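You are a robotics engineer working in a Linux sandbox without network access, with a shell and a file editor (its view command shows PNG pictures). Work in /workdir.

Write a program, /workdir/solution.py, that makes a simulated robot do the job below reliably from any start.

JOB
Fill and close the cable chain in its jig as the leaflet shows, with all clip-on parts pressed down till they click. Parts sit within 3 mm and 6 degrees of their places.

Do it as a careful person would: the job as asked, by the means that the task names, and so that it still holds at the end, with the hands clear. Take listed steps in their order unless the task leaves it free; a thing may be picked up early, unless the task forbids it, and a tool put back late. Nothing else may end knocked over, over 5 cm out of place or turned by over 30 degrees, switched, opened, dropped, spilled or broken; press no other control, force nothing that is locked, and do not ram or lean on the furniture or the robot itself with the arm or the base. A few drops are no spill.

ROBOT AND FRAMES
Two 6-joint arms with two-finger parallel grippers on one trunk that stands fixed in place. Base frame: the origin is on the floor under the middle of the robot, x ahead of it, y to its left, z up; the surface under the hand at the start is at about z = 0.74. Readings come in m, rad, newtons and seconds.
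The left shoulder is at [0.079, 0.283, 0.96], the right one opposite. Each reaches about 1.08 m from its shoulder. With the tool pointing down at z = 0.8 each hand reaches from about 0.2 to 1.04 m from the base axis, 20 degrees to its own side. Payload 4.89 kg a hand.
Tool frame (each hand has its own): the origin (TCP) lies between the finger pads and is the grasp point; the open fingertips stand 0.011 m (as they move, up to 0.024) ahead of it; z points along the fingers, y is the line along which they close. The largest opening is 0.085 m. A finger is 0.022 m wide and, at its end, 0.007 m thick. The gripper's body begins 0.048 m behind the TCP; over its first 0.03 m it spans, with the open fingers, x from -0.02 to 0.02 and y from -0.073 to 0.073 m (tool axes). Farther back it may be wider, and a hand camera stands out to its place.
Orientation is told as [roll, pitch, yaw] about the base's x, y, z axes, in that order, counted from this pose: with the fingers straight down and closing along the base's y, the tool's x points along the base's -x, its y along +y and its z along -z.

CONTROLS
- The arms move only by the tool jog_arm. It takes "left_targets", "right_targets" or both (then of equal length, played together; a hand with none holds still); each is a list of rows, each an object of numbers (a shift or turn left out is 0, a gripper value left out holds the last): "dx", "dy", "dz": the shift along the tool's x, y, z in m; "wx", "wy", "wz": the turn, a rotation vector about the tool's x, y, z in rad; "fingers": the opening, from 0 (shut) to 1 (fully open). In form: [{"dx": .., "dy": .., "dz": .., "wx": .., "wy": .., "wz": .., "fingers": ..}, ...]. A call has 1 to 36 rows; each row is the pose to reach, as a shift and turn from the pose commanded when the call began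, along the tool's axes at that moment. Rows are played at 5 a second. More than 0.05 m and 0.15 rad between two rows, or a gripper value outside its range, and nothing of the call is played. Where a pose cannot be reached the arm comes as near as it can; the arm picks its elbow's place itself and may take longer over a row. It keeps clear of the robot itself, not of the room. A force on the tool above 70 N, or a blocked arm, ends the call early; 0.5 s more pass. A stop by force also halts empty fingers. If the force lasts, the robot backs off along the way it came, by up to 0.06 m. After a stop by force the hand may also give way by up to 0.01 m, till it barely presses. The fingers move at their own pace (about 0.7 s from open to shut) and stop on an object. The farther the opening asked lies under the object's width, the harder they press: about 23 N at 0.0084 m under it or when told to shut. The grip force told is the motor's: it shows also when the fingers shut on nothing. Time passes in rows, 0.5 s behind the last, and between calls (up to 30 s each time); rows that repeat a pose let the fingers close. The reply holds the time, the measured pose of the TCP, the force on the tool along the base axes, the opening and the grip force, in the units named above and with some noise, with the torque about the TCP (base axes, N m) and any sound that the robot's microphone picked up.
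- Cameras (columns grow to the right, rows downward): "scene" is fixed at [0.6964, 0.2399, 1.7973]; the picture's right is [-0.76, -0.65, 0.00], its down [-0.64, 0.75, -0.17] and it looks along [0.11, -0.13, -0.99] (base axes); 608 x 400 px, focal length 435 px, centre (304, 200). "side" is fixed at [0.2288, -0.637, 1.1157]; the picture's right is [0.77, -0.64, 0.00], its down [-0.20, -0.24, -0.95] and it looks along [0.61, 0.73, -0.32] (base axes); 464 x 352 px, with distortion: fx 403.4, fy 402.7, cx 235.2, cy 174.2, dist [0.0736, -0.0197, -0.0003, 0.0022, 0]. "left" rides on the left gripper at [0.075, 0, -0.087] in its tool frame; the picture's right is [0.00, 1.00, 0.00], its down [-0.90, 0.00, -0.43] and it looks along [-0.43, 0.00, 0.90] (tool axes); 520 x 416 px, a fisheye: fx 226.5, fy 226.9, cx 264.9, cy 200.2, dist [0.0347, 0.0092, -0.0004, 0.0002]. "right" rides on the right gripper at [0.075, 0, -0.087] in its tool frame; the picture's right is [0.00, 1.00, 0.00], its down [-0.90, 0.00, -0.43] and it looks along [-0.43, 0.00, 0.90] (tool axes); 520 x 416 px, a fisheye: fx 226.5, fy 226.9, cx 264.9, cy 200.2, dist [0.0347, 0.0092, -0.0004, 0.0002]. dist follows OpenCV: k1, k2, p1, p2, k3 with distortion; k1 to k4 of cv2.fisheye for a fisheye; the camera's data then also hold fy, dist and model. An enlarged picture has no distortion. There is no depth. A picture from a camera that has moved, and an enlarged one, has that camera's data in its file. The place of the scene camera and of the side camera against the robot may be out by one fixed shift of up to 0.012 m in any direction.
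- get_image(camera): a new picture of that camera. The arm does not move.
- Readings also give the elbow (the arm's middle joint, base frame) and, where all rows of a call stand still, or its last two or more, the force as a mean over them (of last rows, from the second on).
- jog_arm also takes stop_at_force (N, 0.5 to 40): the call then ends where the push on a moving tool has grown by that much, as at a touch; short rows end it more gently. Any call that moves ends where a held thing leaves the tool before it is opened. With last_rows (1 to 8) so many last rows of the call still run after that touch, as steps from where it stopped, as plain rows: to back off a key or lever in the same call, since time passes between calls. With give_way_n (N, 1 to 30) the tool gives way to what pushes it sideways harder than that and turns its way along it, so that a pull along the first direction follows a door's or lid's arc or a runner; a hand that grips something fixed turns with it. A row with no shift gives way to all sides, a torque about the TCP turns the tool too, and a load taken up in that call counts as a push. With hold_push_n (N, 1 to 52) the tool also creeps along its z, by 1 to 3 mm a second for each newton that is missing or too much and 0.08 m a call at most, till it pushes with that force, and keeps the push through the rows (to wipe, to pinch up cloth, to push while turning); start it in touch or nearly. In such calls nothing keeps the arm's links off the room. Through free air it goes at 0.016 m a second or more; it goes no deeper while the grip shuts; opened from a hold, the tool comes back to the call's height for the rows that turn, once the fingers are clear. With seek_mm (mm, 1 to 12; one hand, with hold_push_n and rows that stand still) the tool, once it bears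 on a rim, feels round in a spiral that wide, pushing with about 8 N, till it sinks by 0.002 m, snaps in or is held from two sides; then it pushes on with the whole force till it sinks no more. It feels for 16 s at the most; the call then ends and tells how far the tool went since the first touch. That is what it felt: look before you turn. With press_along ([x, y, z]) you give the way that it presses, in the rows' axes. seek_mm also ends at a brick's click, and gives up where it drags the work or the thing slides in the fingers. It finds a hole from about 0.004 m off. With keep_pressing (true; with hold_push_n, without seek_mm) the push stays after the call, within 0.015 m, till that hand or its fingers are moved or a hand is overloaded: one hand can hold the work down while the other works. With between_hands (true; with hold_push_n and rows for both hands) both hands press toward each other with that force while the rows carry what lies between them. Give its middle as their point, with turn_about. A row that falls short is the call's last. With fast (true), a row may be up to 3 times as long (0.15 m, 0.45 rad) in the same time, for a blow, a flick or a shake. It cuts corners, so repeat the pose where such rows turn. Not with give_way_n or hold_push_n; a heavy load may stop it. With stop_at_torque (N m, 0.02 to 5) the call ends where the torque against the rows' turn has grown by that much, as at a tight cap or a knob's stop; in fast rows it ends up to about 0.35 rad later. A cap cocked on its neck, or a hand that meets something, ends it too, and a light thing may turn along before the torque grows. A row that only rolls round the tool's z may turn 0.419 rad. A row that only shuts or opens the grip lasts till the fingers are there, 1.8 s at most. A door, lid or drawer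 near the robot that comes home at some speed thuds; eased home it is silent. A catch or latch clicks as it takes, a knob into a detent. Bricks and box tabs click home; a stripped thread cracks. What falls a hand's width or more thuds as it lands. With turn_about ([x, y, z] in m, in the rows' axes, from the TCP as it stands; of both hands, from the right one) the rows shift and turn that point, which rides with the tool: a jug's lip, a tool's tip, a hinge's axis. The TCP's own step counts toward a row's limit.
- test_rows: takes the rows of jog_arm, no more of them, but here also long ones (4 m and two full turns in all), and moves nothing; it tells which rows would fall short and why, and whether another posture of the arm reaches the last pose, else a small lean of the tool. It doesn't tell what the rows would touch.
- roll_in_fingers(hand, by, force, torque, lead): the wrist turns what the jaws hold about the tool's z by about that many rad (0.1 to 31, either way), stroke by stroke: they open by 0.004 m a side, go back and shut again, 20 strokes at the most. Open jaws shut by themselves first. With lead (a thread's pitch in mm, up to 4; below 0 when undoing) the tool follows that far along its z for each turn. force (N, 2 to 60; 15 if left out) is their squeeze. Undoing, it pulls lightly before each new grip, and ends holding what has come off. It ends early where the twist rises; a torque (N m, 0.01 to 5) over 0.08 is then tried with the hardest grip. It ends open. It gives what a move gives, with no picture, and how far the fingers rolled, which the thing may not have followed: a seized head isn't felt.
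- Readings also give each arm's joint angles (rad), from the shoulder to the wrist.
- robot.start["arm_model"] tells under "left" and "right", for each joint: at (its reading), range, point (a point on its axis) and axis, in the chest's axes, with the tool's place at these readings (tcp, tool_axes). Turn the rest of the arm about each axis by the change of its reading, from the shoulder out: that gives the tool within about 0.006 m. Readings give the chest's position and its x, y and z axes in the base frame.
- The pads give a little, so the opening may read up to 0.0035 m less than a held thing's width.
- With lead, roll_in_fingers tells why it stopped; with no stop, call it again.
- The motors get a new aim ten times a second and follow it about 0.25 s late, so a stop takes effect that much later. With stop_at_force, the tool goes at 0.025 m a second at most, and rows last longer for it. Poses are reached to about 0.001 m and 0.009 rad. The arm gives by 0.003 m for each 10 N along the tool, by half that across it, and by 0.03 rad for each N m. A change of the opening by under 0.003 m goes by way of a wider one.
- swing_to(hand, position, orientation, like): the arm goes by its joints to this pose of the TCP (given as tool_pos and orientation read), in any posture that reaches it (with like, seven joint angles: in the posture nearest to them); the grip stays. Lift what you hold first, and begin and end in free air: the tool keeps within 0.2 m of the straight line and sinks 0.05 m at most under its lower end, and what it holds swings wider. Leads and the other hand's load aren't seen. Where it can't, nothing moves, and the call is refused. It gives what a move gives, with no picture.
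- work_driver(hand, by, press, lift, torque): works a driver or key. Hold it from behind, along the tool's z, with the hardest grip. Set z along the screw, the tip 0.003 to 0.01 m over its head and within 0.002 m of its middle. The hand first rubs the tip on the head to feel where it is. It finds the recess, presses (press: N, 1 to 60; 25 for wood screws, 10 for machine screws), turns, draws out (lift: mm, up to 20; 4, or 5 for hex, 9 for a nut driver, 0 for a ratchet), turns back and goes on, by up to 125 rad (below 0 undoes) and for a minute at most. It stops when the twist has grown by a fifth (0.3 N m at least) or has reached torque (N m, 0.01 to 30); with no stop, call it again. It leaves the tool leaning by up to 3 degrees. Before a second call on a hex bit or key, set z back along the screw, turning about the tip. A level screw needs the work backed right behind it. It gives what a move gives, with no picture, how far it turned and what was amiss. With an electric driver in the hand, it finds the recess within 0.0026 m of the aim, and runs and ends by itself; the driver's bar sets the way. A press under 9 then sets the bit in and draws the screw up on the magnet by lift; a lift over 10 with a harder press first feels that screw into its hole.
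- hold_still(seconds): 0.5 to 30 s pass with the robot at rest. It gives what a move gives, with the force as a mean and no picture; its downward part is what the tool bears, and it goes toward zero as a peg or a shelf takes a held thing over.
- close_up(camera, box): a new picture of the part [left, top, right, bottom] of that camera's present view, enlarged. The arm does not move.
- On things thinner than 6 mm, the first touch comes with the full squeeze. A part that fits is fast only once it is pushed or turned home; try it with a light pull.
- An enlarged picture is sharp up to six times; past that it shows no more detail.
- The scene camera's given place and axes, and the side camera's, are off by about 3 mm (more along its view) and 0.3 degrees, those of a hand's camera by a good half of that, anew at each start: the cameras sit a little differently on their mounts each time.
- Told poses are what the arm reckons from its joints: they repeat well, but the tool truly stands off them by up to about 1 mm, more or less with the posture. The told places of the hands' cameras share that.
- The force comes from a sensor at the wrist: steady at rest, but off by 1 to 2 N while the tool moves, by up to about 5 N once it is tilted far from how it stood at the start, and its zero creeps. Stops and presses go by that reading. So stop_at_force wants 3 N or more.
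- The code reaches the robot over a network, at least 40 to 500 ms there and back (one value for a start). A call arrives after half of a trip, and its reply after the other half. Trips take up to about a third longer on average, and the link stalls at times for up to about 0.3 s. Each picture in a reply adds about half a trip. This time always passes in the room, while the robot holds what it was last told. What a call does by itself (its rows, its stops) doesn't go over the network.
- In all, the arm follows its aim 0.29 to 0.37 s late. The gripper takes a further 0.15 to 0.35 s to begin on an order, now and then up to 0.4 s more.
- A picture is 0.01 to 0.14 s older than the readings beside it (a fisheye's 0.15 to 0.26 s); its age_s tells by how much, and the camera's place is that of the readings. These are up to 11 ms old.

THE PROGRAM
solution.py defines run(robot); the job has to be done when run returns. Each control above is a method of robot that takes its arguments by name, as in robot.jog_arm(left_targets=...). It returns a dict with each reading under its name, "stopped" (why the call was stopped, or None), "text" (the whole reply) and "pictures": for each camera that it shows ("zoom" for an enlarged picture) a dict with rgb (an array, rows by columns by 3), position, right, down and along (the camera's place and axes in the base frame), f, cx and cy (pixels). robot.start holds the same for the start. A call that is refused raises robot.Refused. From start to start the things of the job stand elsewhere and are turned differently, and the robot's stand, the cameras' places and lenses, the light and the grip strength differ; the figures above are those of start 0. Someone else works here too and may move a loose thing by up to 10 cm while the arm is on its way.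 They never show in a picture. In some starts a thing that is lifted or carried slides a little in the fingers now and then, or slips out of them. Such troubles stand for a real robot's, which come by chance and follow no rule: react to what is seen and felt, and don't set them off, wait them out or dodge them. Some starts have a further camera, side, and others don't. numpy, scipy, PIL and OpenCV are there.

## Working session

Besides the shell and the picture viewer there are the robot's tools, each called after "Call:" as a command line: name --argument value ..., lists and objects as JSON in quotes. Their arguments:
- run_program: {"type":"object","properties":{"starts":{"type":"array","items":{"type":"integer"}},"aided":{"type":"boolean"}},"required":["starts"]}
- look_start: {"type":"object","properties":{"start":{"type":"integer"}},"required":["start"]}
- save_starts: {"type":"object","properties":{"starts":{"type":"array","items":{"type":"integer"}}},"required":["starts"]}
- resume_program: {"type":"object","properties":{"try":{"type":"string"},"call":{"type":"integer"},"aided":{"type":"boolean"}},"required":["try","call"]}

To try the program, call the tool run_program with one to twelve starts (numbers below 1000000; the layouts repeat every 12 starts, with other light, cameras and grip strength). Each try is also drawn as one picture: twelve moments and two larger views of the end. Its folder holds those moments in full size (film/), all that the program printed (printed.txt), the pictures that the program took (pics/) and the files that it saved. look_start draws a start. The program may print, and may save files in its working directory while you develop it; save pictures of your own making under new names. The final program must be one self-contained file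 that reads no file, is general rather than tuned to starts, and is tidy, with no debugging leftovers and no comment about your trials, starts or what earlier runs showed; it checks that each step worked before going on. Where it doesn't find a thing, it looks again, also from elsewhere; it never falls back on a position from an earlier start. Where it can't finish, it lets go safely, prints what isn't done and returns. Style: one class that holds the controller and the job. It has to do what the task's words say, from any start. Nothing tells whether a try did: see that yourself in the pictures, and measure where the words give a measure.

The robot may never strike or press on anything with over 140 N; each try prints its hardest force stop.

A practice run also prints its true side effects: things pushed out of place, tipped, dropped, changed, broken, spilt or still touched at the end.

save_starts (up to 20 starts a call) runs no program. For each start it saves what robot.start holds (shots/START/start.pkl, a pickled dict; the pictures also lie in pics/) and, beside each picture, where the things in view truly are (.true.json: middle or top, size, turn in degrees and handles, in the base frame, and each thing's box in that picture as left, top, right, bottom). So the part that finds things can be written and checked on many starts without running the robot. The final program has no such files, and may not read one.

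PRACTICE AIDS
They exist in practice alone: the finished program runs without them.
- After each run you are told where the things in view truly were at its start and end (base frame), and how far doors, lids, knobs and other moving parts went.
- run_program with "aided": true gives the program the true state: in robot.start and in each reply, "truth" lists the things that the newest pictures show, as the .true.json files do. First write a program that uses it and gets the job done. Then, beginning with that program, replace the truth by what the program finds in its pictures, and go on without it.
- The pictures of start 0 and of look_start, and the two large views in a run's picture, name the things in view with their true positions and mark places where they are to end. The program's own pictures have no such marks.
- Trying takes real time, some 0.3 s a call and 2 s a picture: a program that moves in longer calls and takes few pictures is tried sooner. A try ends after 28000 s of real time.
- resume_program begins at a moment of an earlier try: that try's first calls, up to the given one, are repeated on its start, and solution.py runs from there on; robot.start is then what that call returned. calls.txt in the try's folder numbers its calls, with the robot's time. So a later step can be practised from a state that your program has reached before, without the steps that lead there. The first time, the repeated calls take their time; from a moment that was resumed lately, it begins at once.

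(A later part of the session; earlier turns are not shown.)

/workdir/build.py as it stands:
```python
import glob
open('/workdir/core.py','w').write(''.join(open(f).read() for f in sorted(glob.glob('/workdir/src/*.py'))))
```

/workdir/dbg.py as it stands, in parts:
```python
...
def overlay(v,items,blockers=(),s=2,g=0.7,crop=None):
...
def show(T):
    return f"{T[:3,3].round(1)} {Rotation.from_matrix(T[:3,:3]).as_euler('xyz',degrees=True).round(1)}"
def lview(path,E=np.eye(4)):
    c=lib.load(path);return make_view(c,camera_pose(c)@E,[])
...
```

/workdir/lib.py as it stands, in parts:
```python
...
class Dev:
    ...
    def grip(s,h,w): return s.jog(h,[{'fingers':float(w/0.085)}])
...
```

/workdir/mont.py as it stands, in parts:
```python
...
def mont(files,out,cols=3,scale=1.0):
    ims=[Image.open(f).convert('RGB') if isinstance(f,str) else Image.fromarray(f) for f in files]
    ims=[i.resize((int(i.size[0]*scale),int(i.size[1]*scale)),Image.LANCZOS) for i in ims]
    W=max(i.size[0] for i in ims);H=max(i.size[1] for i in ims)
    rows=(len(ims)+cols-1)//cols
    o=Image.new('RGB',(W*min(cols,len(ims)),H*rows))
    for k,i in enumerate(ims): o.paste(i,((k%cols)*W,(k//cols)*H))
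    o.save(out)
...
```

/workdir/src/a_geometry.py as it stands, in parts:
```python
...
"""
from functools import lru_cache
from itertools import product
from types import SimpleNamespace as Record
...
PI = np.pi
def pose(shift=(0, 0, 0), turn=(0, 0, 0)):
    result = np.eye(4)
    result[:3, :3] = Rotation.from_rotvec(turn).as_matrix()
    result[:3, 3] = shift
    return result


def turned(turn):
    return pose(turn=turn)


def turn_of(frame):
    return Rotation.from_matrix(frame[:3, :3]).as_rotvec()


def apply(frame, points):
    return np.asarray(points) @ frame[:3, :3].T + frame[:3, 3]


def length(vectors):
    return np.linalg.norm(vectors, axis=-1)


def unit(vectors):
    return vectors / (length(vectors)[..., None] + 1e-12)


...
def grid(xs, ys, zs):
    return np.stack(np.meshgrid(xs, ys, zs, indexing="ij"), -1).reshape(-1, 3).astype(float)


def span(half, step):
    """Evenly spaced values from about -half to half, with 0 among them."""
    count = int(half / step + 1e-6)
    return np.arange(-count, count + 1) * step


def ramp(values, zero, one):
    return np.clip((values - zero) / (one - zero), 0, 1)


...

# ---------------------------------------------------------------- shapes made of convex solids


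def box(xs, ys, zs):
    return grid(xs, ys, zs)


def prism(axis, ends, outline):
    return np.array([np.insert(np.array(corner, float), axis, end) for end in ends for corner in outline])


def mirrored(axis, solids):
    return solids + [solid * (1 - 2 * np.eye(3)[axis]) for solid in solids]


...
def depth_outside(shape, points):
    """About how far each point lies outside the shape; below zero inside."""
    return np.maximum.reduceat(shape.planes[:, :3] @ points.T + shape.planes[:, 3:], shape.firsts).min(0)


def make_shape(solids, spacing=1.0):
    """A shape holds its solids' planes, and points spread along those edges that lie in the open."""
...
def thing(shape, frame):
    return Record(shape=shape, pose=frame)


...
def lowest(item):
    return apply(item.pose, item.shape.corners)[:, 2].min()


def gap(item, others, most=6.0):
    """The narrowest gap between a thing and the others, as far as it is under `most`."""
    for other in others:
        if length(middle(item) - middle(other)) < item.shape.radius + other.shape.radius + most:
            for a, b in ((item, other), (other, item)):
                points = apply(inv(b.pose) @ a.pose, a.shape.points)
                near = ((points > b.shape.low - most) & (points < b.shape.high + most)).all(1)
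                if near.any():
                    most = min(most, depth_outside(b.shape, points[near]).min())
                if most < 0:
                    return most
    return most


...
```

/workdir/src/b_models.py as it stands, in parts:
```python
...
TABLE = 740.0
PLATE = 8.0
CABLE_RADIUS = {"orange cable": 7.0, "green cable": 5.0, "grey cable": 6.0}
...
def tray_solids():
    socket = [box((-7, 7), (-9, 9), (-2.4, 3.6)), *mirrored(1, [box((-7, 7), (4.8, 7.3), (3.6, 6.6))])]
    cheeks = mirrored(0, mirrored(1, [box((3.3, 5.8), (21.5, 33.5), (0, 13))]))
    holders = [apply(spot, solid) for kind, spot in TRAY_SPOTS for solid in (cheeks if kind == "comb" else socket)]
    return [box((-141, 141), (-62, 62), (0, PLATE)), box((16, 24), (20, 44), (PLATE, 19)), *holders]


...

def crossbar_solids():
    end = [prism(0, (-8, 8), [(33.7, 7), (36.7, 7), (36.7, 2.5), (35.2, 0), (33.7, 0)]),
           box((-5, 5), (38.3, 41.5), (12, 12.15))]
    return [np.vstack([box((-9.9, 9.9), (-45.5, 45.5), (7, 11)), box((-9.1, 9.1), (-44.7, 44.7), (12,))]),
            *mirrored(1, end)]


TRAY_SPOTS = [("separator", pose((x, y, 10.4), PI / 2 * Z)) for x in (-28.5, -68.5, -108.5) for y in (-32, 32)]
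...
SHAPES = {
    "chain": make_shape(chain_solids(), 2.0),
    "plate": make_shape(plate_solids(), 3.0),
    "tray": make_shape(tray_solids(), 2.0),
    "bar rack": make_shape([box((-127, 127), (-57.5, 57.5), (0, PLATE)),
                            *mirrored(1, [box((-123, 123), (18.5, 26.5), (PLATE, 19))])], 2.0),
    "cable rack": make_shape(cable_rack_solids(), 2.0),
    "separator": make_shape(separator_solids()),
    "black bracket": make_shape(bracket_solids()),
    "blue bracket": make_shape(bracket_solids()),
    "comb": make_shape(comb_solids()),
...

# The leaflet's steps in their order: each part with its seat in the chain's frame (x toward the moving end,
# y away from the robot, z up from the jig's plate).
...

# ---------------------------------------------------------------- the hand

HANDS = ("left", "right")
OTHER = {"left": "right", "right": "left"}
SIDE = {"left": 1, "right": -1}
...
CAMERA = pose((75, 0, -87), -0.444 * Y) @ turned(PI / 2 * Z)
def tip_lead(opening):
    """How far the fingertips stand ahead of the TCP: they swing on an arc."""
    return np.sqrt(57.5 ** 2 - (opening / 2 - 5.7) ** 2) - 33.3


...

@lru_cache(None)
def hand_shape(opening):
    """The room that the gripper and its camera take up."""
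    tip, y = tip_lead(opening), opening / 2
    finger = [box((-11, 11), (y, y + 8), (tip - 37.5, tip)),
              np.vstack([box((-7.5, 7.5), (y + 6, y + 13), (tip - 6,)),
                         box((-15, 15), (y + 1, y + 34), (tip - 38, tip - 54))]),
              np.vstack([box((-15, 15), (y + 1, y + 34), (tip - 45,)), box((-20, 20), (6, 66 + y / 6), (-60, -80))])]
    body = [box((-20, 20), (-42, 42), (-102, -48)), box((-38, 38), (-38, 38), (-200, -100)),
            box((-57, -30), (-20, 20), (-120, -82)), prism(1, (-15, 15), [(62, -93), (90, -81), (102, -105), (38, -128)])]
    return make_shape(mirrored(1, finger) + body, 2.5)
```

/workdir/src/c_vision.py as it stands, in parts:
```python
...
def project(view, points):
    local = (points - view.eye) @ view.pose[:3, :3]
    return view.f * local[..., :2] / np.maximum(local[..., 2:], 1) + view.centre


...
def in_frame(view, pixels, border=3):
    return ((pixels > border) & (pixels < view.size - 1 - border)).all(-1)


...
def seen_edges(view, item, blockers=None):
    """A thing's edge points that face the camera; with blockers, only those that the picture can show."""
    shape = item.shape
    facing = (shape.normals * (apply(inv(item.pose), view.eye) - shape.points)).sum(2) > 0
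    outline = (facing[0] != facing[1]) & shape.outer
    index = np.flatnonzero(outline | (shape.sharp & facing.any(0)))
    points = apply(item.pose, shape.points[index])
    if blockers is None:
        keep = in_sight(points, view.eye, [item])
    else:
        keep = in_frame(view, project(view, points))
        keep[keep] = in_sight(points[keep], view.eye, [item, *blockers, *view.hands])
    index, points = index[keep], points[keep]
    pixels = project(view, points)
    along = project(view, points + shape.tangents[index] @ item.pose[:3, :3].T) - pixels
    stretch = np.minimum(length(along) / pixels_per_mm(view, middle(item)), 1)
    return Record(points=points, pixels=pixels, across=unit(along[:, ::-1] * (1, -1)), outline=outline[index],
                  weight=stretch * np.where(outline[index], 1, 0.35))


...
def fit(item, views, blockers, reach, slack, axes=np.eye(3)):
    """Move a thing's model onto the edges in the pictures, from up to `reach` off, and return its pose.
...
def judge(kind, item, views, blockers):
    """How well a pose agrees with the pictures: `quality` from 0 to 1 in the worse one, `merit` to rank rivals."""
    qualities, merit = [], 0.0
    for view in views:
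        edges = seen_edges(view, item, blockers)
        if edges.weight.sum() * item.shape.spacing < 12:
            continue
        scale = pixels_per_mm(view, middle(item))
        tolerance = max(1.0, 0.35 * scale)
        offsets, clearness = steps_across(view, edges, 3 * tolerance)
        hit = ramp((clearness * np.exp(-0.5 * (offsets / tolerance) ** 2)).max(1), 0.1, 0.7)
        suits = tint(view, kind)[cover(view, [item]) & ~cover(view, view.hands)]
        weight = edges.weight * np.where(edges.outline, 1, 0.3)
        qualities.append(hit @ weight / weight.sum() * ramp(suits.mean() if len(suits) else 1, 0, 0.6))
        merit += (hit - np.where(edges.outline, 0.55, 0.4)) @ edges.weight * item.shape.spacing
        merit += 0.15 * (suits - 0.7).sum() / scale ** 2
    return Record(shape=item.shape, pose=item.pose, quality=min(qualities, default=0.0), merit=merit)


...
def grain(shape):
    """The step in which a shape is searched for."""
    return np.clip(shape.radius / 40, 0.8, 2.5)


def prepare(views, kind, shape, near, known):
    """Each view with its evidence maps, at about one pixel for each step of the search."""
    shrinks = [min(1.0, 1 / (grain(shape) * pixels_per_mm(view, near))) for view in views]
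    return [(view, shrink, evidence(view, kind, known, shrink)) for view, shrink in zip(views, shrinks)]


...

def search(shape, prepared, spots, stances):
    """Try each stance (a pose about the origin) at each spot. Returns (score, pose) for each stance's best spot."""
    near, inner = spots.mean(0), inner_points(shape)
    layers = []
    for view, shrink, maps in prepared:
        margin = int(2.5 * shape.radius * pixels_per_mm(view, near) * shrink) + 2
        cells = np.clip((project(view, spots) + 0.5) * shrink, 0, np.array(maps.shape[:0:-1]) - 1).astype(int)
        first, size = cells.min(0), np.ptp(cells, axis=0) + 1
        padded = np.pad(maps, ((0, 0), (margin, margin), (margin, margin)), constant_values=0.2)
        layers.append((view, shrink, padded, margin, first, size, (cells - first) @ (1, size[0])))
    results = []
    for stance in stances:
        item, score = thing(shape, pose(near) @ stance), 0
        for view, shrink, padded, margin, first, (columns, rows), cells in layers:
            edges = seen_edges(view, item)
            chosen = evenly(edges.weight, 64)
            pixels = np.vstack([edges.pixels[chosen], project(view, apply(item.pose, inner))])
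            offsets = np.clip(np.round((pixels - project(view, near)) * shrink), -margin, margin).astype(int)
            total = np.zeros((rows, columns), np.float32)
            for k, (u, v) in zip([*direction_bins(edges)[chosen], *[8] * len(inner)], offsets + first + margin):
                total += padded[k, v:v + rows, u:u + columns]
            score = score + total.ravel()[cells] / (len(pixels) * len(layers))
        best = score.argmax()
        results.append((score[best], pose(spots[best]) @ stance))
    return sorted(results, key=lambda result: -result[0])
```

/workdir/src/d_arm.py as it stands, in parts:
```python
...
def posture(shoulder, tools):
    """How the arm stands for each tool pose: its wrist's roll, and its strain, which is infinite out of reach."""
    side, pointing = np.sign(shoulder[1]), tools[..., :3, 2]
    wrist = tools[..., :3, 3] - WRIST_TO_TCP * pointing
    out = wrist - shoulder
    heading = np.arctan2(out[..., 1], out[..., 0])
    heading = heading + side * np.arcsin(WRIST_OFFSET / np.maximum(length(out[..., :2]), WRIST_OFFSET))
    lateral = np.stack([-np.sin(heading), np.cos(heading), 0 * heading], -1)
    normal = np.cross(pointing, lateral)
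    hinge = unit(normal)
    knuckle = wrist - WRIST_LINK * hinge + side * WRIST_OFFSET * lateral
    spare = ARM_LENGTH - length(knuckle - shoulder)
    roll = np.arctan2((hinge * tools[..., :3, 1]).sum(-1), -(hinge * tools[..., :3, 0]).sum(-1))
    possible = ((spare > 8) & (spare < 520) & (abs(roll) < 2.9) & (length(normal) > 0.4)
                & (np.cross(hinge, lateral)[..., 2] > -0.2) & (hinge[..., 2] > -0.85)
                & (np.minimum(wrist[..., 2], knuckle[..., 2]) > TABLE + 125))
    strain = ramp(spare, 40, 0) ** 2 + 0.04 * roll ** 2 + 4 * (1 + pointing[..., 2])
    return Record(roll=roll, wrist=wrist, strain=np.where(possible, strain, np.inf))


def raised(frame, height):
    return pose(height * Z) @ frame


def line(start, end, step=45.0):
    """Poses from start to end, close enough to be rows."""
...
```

View /workdir/pics/a.png

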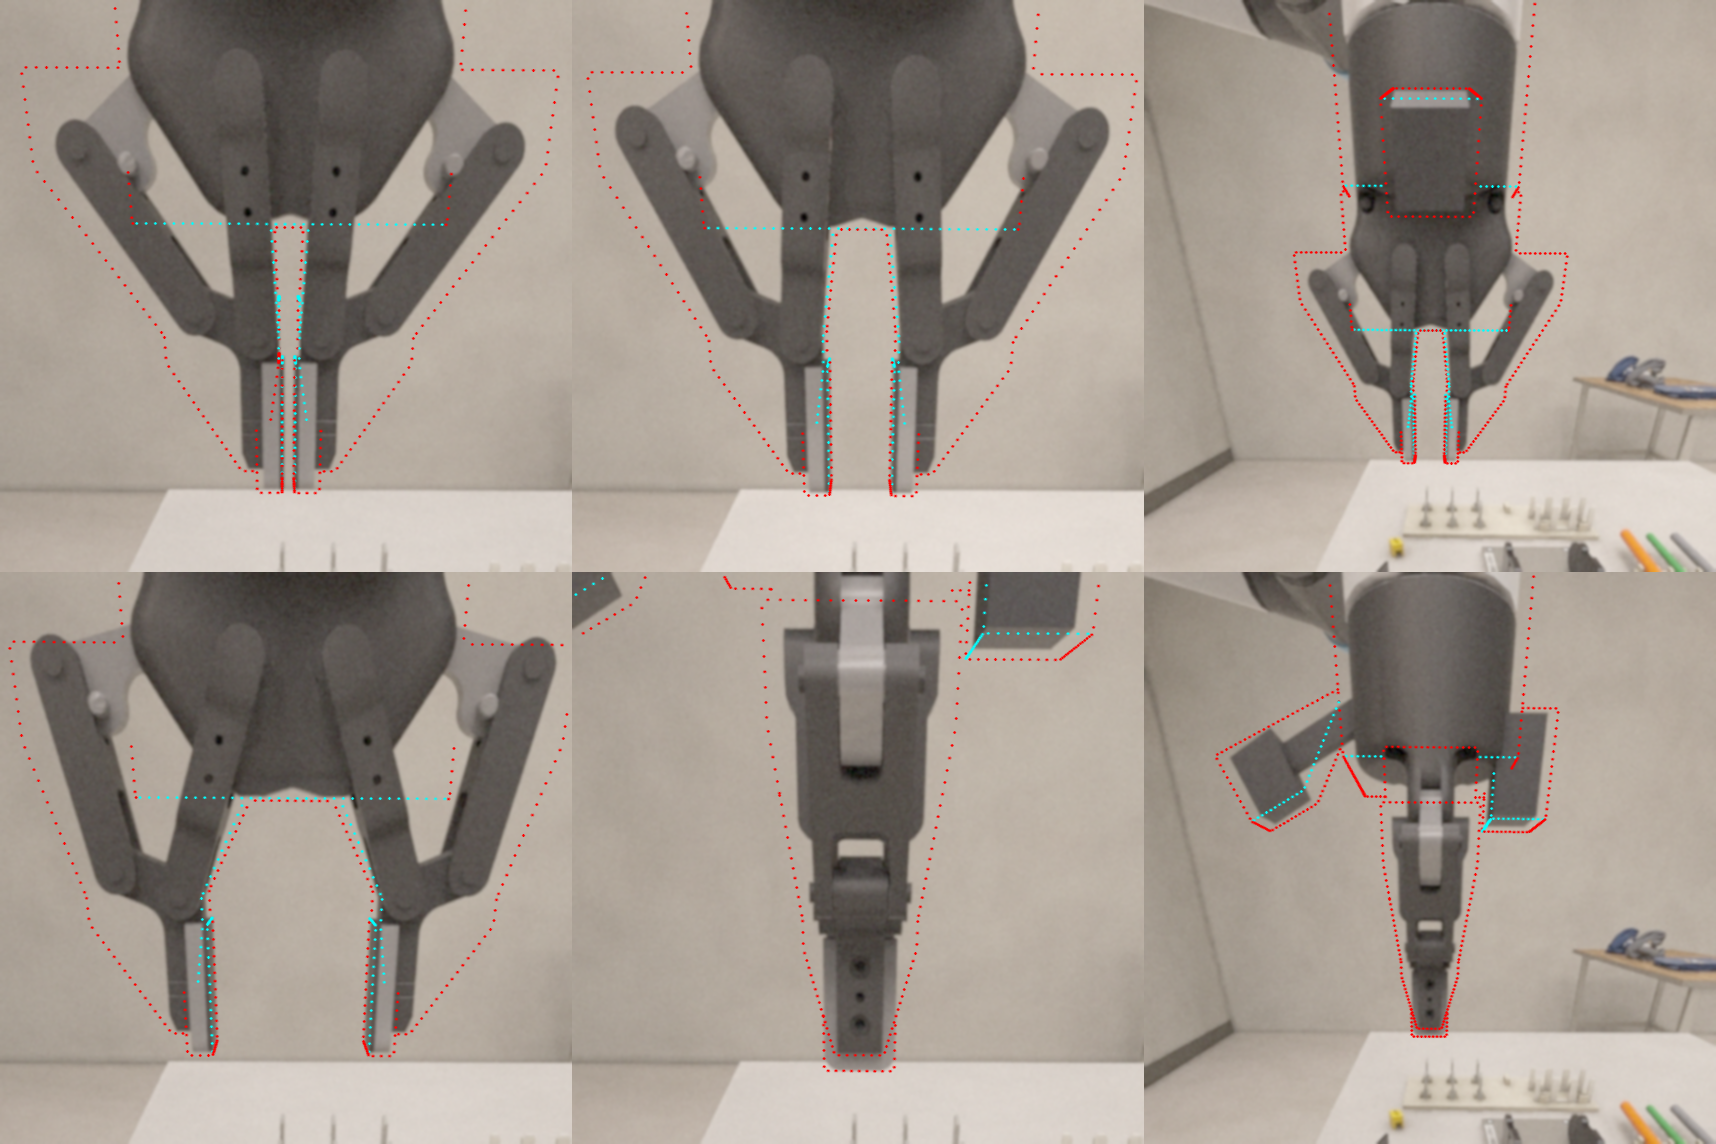

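```bash
cd /workdir
python - <<'E'
s=open('/workdir/src/b_models.py').read()
a=s.index("@lru_cache(None)\ndef hand_shape")
s=s[:a]+'''@lru_cache(None)
def hand_shape(opening, with_camera=True):
    """The room that the gripper takes up."""
    tip, y = tip_lead(opening), opening / 2
    knuckle = box((-14, 14), (y + 1, y + 30), (tip - 45,))
    finger = [box((-11, 11), (y, y + 8), (tip - 37.5, tip)),
              np.vstack([box((-7.5, 7.5), (y + 6, y + 10.8), (tip - 5.5,)), box((-14, 14), (y + 1,), (tip - 38,)), knuckle]),
              np.vstack([knuckle, box((-20, 20), (6, 64 + y / 4), (-60 - (42.5 - y) / 4, -82))])]
    body = [box((-20, 20), (-42, 42), (-102, -48)), box((-38, 38), (-38, 38), (-200, -97)),
            box((-57, -30), (-20, 20), (-120, -82))]
    camera = [prism(1, (-15, 15), [(62, -93), (90, -81), (102, -105), (38, -128)])]
    return make_shape(mirrored(1, finger) + body + camera * with_camera, 2.5)


'''
s=s.replace('''    "tray": make_shape(tray_solids(), 2.0),''','''    "leaflet": make_shape([prism(0, (-215, 215), [(222, -PLATE), (420, -PLATE), (420, 260)])], 8.0),
    "tray": make_shape(tray_solids(), 2.0),''')
s=s.replace('''# ---------------------------------------------------------------- the hand
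''','''# Where the pads can bear on a part: the axis along which they close, the middle between them and their distance.
BRACKET_FACES = [(1, -43.5, 4.0), (1, 43.5, 4.0), (2, 2, 4.0)]
GRIP_FACES = {
    "separator": [(1, 0, 3.2), (0, 0, 20.0)],
    "black bracket": BRACKET_FACES,
    "blue bracket": BRACKET_FACES,
    "comb": [(0, 0, 5.0), (1, 0, 35.7), (1, -13, 9.7), (1, 13, 9.7)],
    "crossbar": [(0, 0, 19.8), (2, 9.5, 5.0)],
    "marker": [(1, 0, 15.4), (0, 0, 22.0)],
    **{kind: [(1, 0, 2 * radius)] for kind, radius in CABLE_RADIUS.items()},
}

# Where a fingertip presses each clip-on part home.
PRESS_POINTS = {"separator": (0, 0, 35), "black bracket": (12, 0, 4), "blue bracket": (12, 0, 4), "comb": (0, 13, 36),
                "crossbar": (0, 0, 12), "marker": (0, 0, 19)}

# ---------------------------------------------------------------- the hand
''')
open('/workdir/src/b_models.py','w').write(s)

s=open('/workdir/src/a_geometry.py').read()
s=s.replace('''def turn_of(frame):''','''def raised(frame, height):
    return pose(height * Z) @ frame


def turn_of(frame):''')
s=s.replace('''def gap(item, others, most=6.0):''','''def highest(item):
    return apply(item.pose, item.shape.corners)[:, 2].max()


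def gap(item, others, most=6.0):''')
s=s.replace('''                if most < 0:
                    return most
    return most
''','''                if most < -DEEP:
                    return most
    return most


def clear_height(items, others, margin):
    """How far above their poses the things must stop, coming from above, to keep that margin from the others."""
    for height in range(60, -1, -1):
        if any(gap(thing(item.shape, raised(item.pose, height)), others, margin) < margin for item in items):
            return height + 1
    return 0
''')
s=s.replace('''# ---------------------------------------------------------------- shapes made of convex solids

''','''# ---------------------------------------------------------------- shapes made of convex solids

DEEP = 2.5  # an overlap of two things that no error of measurement explains

''')
open('/workdir/src/a_geometry.py','w').write(s)

s=open('/workdir/src/d_arm.py').read()
s=s.replace('''def raised(frame, height):
    return pose(height * Z) @ frame


''','')
s=s.replace('''    strain = ramp(spare, 40, 0) ** 2 + 0.04 * roll ** 2 + 4 * (1 + pointing[..., 2])
''','''    steepness = tools[..., 2, :3] @ unit(CAMERA[:3, 3])
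    strain = ramp(spare, 40, 0) ** 2 + 0.04 * roll ** 2 + 4 * (1 + pointing[..., 2]) + ramp(steepness, 0.65, 0.1)
''')
s+='''# ---------------------------------------------------------------- ways to grip


def variants(kind, frame):
    """The poses in which a part looks the same as in this one."""
    frames = [frame]
    if kind in CABLE_RADIUS:
        frames = [frame @ turned((np.arctan2(-frame[2, 1], frame[2, 2]) + roll) * X) for roll in span(1.0, 0.08)]
    return frames if kind in ONE_WAY else frames + [frame @ turned(PI * Z) for frame in frames]


def contact_patch(shape, axis, mid, width):
    """Points, one for each square millimetre, midway between the faces that the pads bear on."""
    ranges = [centre + span(size / 2, 1.0) for centre, size in zip(shape.middle + 0.01, shape.high - shape.low)]
    ranges[axis] = [mid]
    points, across = grid(*ranges), (width / 2 - 0.2) * np.eye(3)[axis]
    return points[(depth_outside(shape, points + across) < 0) & (depth_outside(shape, points - across) < 0)]


@lru_cache(None)
def grips(kind):
    """All the ways to hold a part: the tool's pose in the part's frame, the width held and how poor the hold is."""
    shape, found = SHAPES[kind], []
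    for axis, mid, width in GRIP_FACES[kind]:
        patch, closing = contact_patch(shape, axis, mid, width), np.eye(3)[axis]
        for angle in span(0.8, PI / 12) if kind in CABLE_RADIUS else np.arange(24) * PI / 12:
            ahead = apply(turned(angle * closing), X if axis == 2 else -Z)
            axes = np.c_[np.cross(closing, ahead), closing, ahead]
            xs, _, zs = (patch @ axes).T
            for x in (xs.min() + xs.max()) / 2 + span(np.ptp(xs) / 2 + 2, max(4, np.ptp(xs) / 24)):
                under = abs(xs - x) < 10.5
                for depth in (2.5, 4, 6, 8, 10.5, 13, 16, 20) if under.any() else ():
                    tip = zs[under].min() + depth
                    touched = patch[under & (zs < tip - 1)]
                    if len(touched) >= 6:
                        frame = pose(axes @ (x, mid, tip - tip_lead(width)))
                        frame[:3, :3] = axes
                        lever = length((touched.mean(0) - PRESS_POINTS.get(kind, 0))[:2])
                        cost = 40 / len(touched) + 0.02 * lever + 0.015 * depth + ramp(depth, 6, 0)
                        found += [(frame, width, cost), (frame @ turned(PI * Z), width, cost)]
    poses, widths, costs = (np.array(column) for column in zip(*found))
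    return Record(poses=poses, widths=widths, costs=costs - costs.min())


@lru_cache(None)
def fits_round(kind, index, play):
    """Whether the hand, opened by that play, keeps clear of the part itself."""
    holds = grips(kind)
    return gap(thing(hand_shape(holds.widths[index] + play), holds.poses[index]), [thing(SHAPES[kind], pose())], 2) > 1.5


def site(shoulders, kind, frames, obstacles, plays):
    """What it takes to hold a part in one of these poses.

    `bounds` has the least cost for each hand and grip; `way` works one out, with the room the fingers need.
    """
    holds = grips(kind)
    frames = np.array([variant for frame in frames for variant in variants(kind, frame)])
    tools = frames[:, None] @ holds.poses
    height = tools[..., 2, 3] - TABLE
    for width in set(holds.widths):
        chosen = holds.widths == width
        height[:, chosen] += (tools[:, chosen, 2, :3] @ hand_shape(width + plays[0]).corners.T).min(2)
    floor = np.where(height > 0.3, ramp(height, 4, 0) ** 2, np.inf)
    strains = {hand: posture(shoulders[hand], tools).strain + floor for hand in HANDS}

    @lru_cache(None)
    def way(hand, index):
        best, width, costs = Record(cost=np.inf), holds.widths[index], strains[hand][:, index]
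        for variant in np.argsort(costs)[:6]:
            if costs[variant] >= best.cost or not fits_round(kind, index, plays[-1]):
                break
            tool = tools[variant, index]
            shut = gap(thing(hand_shape(width), tool), obstacles, 4)
            for play in plays if shut > 0.5 else ():
                cost = costs[variant] + 0.08 * (plays[0] - play)
                if cost < best.cost and fits_round(kind, index, play):
                    room = gap(thing(hand_shape(width + play), tool), obstacles, shut)
                    cost += 1.5 * ramp(room, 4, 0) ** 2
                    if room > 0.5 and cost < best.cost:
                        best = Record(cost=cost, hand=hand, tool=tool, pose=frames[variant], grip=holds.poses[index],
                                      width=width, opening=width + play, hold=holds.costs[index])
        return best

    return Record(bounds={hand: strains[hand].min(0) for hand in HANDS}, way=way, holds=holds)


def plan_carry(here, there):
    """The best grip that both takes a part up here and puts it down there, or None."""
    bounds = np.array([here.holds.costs + here.bounds[hand] + 1.5 * there.bounds[hand] for hand in HANDS])
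    best, patience = Record(cost=np.inf), 200
    for side, index in zip(*np.unravel_index(np.argsort(bounds, axis=None), bounds.shape)):
        if bounds[side, index] >= best.cost or patience == 0:
            break
        put = there.way(HANDS[side], index)
        take = here.way(HANDS[side], index) if put.cost < np.inf else put
        cost = here.holds.costs[index] + take.cost + 1.5 * put.cost
        if cost < best.cost:
            best = Record(cost=cost, take=take, put=put, meeting=None)
        patience -= best.cost < np.inf
    return best if best.cost < np.inf else None


def some_ways(place, hand, count=120):
    """A varied choice of the ways in which the hand can hold the part there."""
    bounds = place.bounds[hand] + place.holds.costs
    order = np.argsort(bounds + np.random.default_rng(0).uniform(0, 3, len(bounds)))[:np.isfinite(bounds).sum()]
    return list(islice((way for way in map(partial(place.way, hand), order) if way.cost < np.inf), count))


def plan_handover(shoulders, here, there, spot, ceiling):
    """The best pair of grips, and a pose over the spot in which the part passes from one to the other, or None."""
    meetings = np.array([pose((*spot[:2], ceiling + height), turn) for height in (30, 70, 110)
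                         for turn in Rotation.random(700, random_state=0).as_rotvec()])
    pairs = [(take, put) for hand in HANDS for take, put in product(some_ways(here, hand), some_ways(there, OTHER[hand]))]

    def guess(pair):
        tips = [apply(way.grip, 15 * Z) for way in pair]
        crowding = ramp(length(tips[0] - tips[1]), 45, 10) + ramp(pair[0].grip[:3, 2] @ pair[1].grip[:3, 2], 0, 0.7)
        return sum(way.cost + way.hold for way in pair) + 4 * crowding

    best = Record(cost=np.inf)
    for take, put in sorted(pairs, key=guess)[:400]:
        giver, taker = ([thing(hand_shape(way.width + play), way.grip @ pose(-back * Z))
                         for play, back in ((0, 0), (8, 0), (8, 15), (8, 35))] for way in (take, put))
        room = min(gap(giver[0], taker, 12), gap(taker[0], giver, 12))
        if room > 2.5:
            strain, apart = 0, 0
            for way in (take, put):
                tools = meetings @ way.grip
                arm = posture(shoulders[way.hand], tools)
                low = (tools[:, 2, :3] @ hand_shape(way.opening).corners.T).min(1) + tools[:, 2, 3]
                strain = strain + np.where(low > ceiling, arm.strain, np.inf)
                apart = apart + SIDE[way.hand] * arm.wrist[:, 1]
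            strain = np.where(apart > 260, 0.3 * strain + (meetings[:, 2, 3] - ceiling - apart) / 400, np.inf)
            cost = take.cost + take.hold + put.cost + put.hold + 3 * ramp(room, 12, 0) ** 2 + strain.min()
            if cost < best.cost:
                best = Record(cost=cost, take=take, put=put, meeting=meetings[strain.argmin()])
    return best if best.cost < np.inf else None


'''
open('/workdir/src/d_arm.py','w').write(s)

s=open('/workdir/src/a_geometry.py').read()
s=s.replace("from functools import lru_cache\nfrom itertools import product","from functools import lru_cache, partial\nfrom itertools import islice, product")
open('/workdir/src/a_geometry.py','w').write(s)
s=open('/workdir/src/b_models.py').read()
s=s.replace('''# The leaflet's steps''','''FIXTURES = ("chain", "plate", "leaflet", "tray", "bar rack", "cable rack")
ONE_WAY = ("tray", "black bracket", "blue bracket")  # all else looks the same after half a turn

# The leaflet's steps''')
open('/workdir/src/b_models.py','w').write(s)

s=open('/workdir/src/c_vision.py').read()
s=s.replace('''    """A thing's edge points that face the camera; with blockers, only those that the picture can show."""''','''    """A thing's edge points that the picture can show; without blockers, a few of all that face the camera."""''')
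s=s.replace('''    points = apply(item.pose, shape.points[index])
    if blockers is None:
''','''    index = index if blockers is not None else index[::len(index) // 130 + 1]
    points = apply(item.pose, shape.points[index])
    if blockers is None:
''')
s=s.replace("tolerance = max(1.0, 0.35 * scale)","tolerance = max(1.1, 0.5 * scale)")
a=s.index("def search(")
s=s[:a]+s[a:].rstrip()+'''


SIDES = [0 * X, PI * X, PI / 2 * X, PI / 2 * Y, -PI / 2 * X, -PI / 2 * Y]


def resting(shape, frame):
    """The frame's turn, with the shape's middle over the origin and its lowest point level with it."""
    frame = turned(turn_of(frame)) @ pose(-shape.middle)
    return raised(frame, -lowest(thing(shape, frame)))


def stances(kind, tumbled, coarseness=1):
    """For each side that the thing may lie on, its poses about the origin at every heading."""
    shape = SHAPES[kind]
    count = 1 if not tumbled or kind not in PRESS_POINTS else 6 if kind in ONE_WAY else 4
    for number, side in enumerate(SIDES[:count]):
        circle = PI if number < 2 and kind not in ONE_WAY else 2 * PI
        yield [turned(yaw * Z) @ resting(shape, turned(side))
               for yaw in np.arange(0, circle, 3 * coarseness * grain(shape) / shape.radius)]


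def distinct(shape, results, count):
    """The best results whose poses clearly differ."""
    corners, chosen = box(*zip(shape.low, shape.high)), []
    for score, frame in results:
        if len(chosen) < count and all(length(apply(frame, corners) - apply(other, corners)).mean() > 10
                                       for _, other in chosen):
            chosen.append((score, frame))
    return chosen


def refit(item, views, known, reach, slack, axes=np.eye(3), frame=None):
    """Fit a thing from its pose, or from another one, and judge the result."""
    start = thing(item.shape, item.pose if frame is None else frame)
    return judge(item.kind, thing(item.shape, fit(start, views, known, reach, slack, axes)), views, known)


def implausibility(item, known):
    """By how many millimetres a pose floats, or sinks into the table or other things, beyond likely errors."""
    return max(0.0, abs(min(lowest(item) - TABLE, gap(item, known, 10))) - 1.5)


FLAT = (8, 8, 0.3, 0.001, 0.001, 0.1)
FREE = (4, 4, 4, 0.08, 0.08, 0.1)


def match(item, views, known, centre, reach, tumbled):
    """The pose within reach of the centre that agrees best with the views. Two views also tell height and lean."""
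    shape, step = item.shape, grain(item.shape)
    in_depth = len(views) > 1 and item.kind not in FIXTURES
    spots = grid(centre[0] + span(reach, step), centre[1] + span(reach, step),
                 TABLE + np.arange(0, 56, 2.5) if in_depth else [TABLE + PLATE * (item.kind == "chain")])
    prepared = prepare(views, item.kind, shape, centre, known)
    rough = [result for side in stances(item.kind, tumbled)
             for result in distinct(shape, search(shape, prepared, spots, side), 3)]
    rough.sort(key=lambda result: -result[0])
    leans = min(0.12, 8 / shape.radius) * grid(span(3, 1), span(3, 1), [0])
    rivals = []
    for score, frame in rough[:8]:
        if score > 0.75 * rough[0][0]:
            rivals.append(refit(item, views, known, 3 * step, FREE if in_depth else FLAT, frame=frame))
            if in_depth and rivals[-1].quality < 0.8:
                pivot = apply(frame, shape.middle)
                nearby = pivot + grid(span(6 * step, step), span(6 * step, step), span(9, 1.5))
                leaning = search(shape, prepared, nearby, [turned(lean) @ pose(-pivot) @ frame for lean in leans])
                rivals.append(refit(item, views, known, 3 * step, FREE, frame=leaning[0][1]))
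    for rival in rivals if in_depth else ():
        doubt = implausibility(rival, known)
        rival.merit -= 0.4 * shape.radius * doubt
        rival.quality -= 0.05 * doubt
    return max(rivals, key=lambda rival: rival.merit)


def likely_spots(item, view, known, spots, tumbled):
    """The places among the spots where a wide view most suggests the thing, best first."""
    spots = spots[in_frame(view, project(view, spots))]
    if len(spots) == 0:
        return []
    prepared = prepare([view], item.kind, item.shape, spots.mean(0), known)
    poses = sum(stances(item.kind, tumbled, 2.5 / grain(item.shape)), [])
    tiles = (spots[:, :2] // (40 + 2 * max(item.shape.radius, 45))) @ (1000, 1)
    results = [search(item.shape, prepared, spots[tiles == tile], poses)[0] for tile in np.unique(tiles)]
    results.sort(key=lambda result: -result[0])
    return [apply(frame, item.shape.middle) for _, frame in distinct(item.shape, results, 4)]


'''
open('/workdir/src/c_vision.py','w').write(s)
E
python build.py && cat > t.py <<'E'
from dbg import *
ims=[]
for k in map(int,sys.argv[1:]):
    v=lview(f'runs/007_start{k}/scene.png');z=lview(f'runs/007_start{k}/jig.png')
    known=[];t0=time.time()
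    def T(kind,p=None):return Record(kind=kind,shape=SHAPES[kind],pose=p)
    spots=grid(np.arange(590,1100,2.5),span(720,2.5),[TABLE])
    c=T('chain');s=likely_spots(c,v,[],spots,False);f=match(c,[z],[],s[0],25,False);c.pose=f.pose
    if c.pose[1,0]>0:c.pose=c.pose@turned(PI*Z)
    print(k,'chain',show(c.pose),f.quality,time.time()-t0)
    known=[c,T('plate',c.pose),T('leaflet',c.pose)]
    out=[]
    for kind in ['tray','bar rack',*CABLE_RADIUS,'cable rack','blue bracket','marker','black bracket']+['crossbar']*5:
        t0=time.time();it=T(kind);s=likely_spots(it,v,known,spots,False);t1=time.time()
        f=match(it,[v],known,s[0],15,False);it.pose=f.pose;known.append(it)
        out.append(f'{kind[:7]} {f.quality:.2f} {t1-t0:.1f}s')
        if kind=='tray':known+=[T(kk,it.pose@p) for kk,p in TRAY_SPOTS]
    print('  ',*out)
    ims.append(overlay(v,known,known,1.5,1))
mont(ims,'pics/a.png',2,1)
E
OMP_NUM_THREADS=1 python t.py 0 1 6 8
```

```text
0 chain [872.6 102.5 748.5] [  0.1  -0.  -90.1] 0.9325915640337538 1.8068959712982178
   tray 0.84 2.6s bar rac 0.59 1.0s orange  0.97 0.9s green c 0.96 0.8s grey ca 0.86 0.9s cable r 0.34 1.1s blue br 0.87 2.0s marker 0.99 0.5s black b 0.91 2.0s crossba 0.91 1.0s crossba 0.91 1.0s crossba 0.87 1.0s crossba 0.74 0.9s crossba 0.83 0.9s
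1 chain [ 878.7 -152.6  748.5] [  0.1  -0.  -89.9] 0.9271884059382139 1.6266660690307617
   tray 0.85 1.6s bar rac 0.77 0.8s orange  0.99 0.7s green c 0.99 0.8s grey ca 0.82 0.8s cable r 0.57 0.8s blue br 0.94 1.7s marker 1.00 0.4s black b 0.94 1.7s crossba 0.90 0.9s crossba 0.90 0.9s crossba 0.89 0.8s crossba 0.47 0.8s crossba 0.90 0.9s
6 chain [ 866.1 -101.6  748.1] [  0.   0. -90.] 0.960330051445003 1.9293758869171143
   tray 0.83 2.7s bar rac 0.66 1.0s orange  0.97 0.7s green c 0.98 0.7s grey ca 0.91 0.7s cable r 0.44 0.8s blue br 0.88 1.7s marker 0.93 0.4s black b 0.46 1.8s crossba 0.92 0.9s crossba 0.92 1.0s crossba 0.91 1.1s crossba 0.91 1.1s crossba 0.95 1.1s
8 chain [ 872.3 -150.8  748.3] [  0.1   0.  -89.9] 0.9557793805921078 1.7094991207122803
   tray 0.84 2.0s bar rac 0.68 0.8s orange  0.97 0.7s green c 0.92 0.7s grey ca 0.85 0.7s cable r 0.54 0.8s blue br 0.88 1.6s marker 0.98 0.4s black b 0.91 1.6s crossba 0.92 0.8s crossba 0.93 0.7s crossba 0.95 0.8s crossba 0.88 0.9s crossba 0.94 0.9s
```

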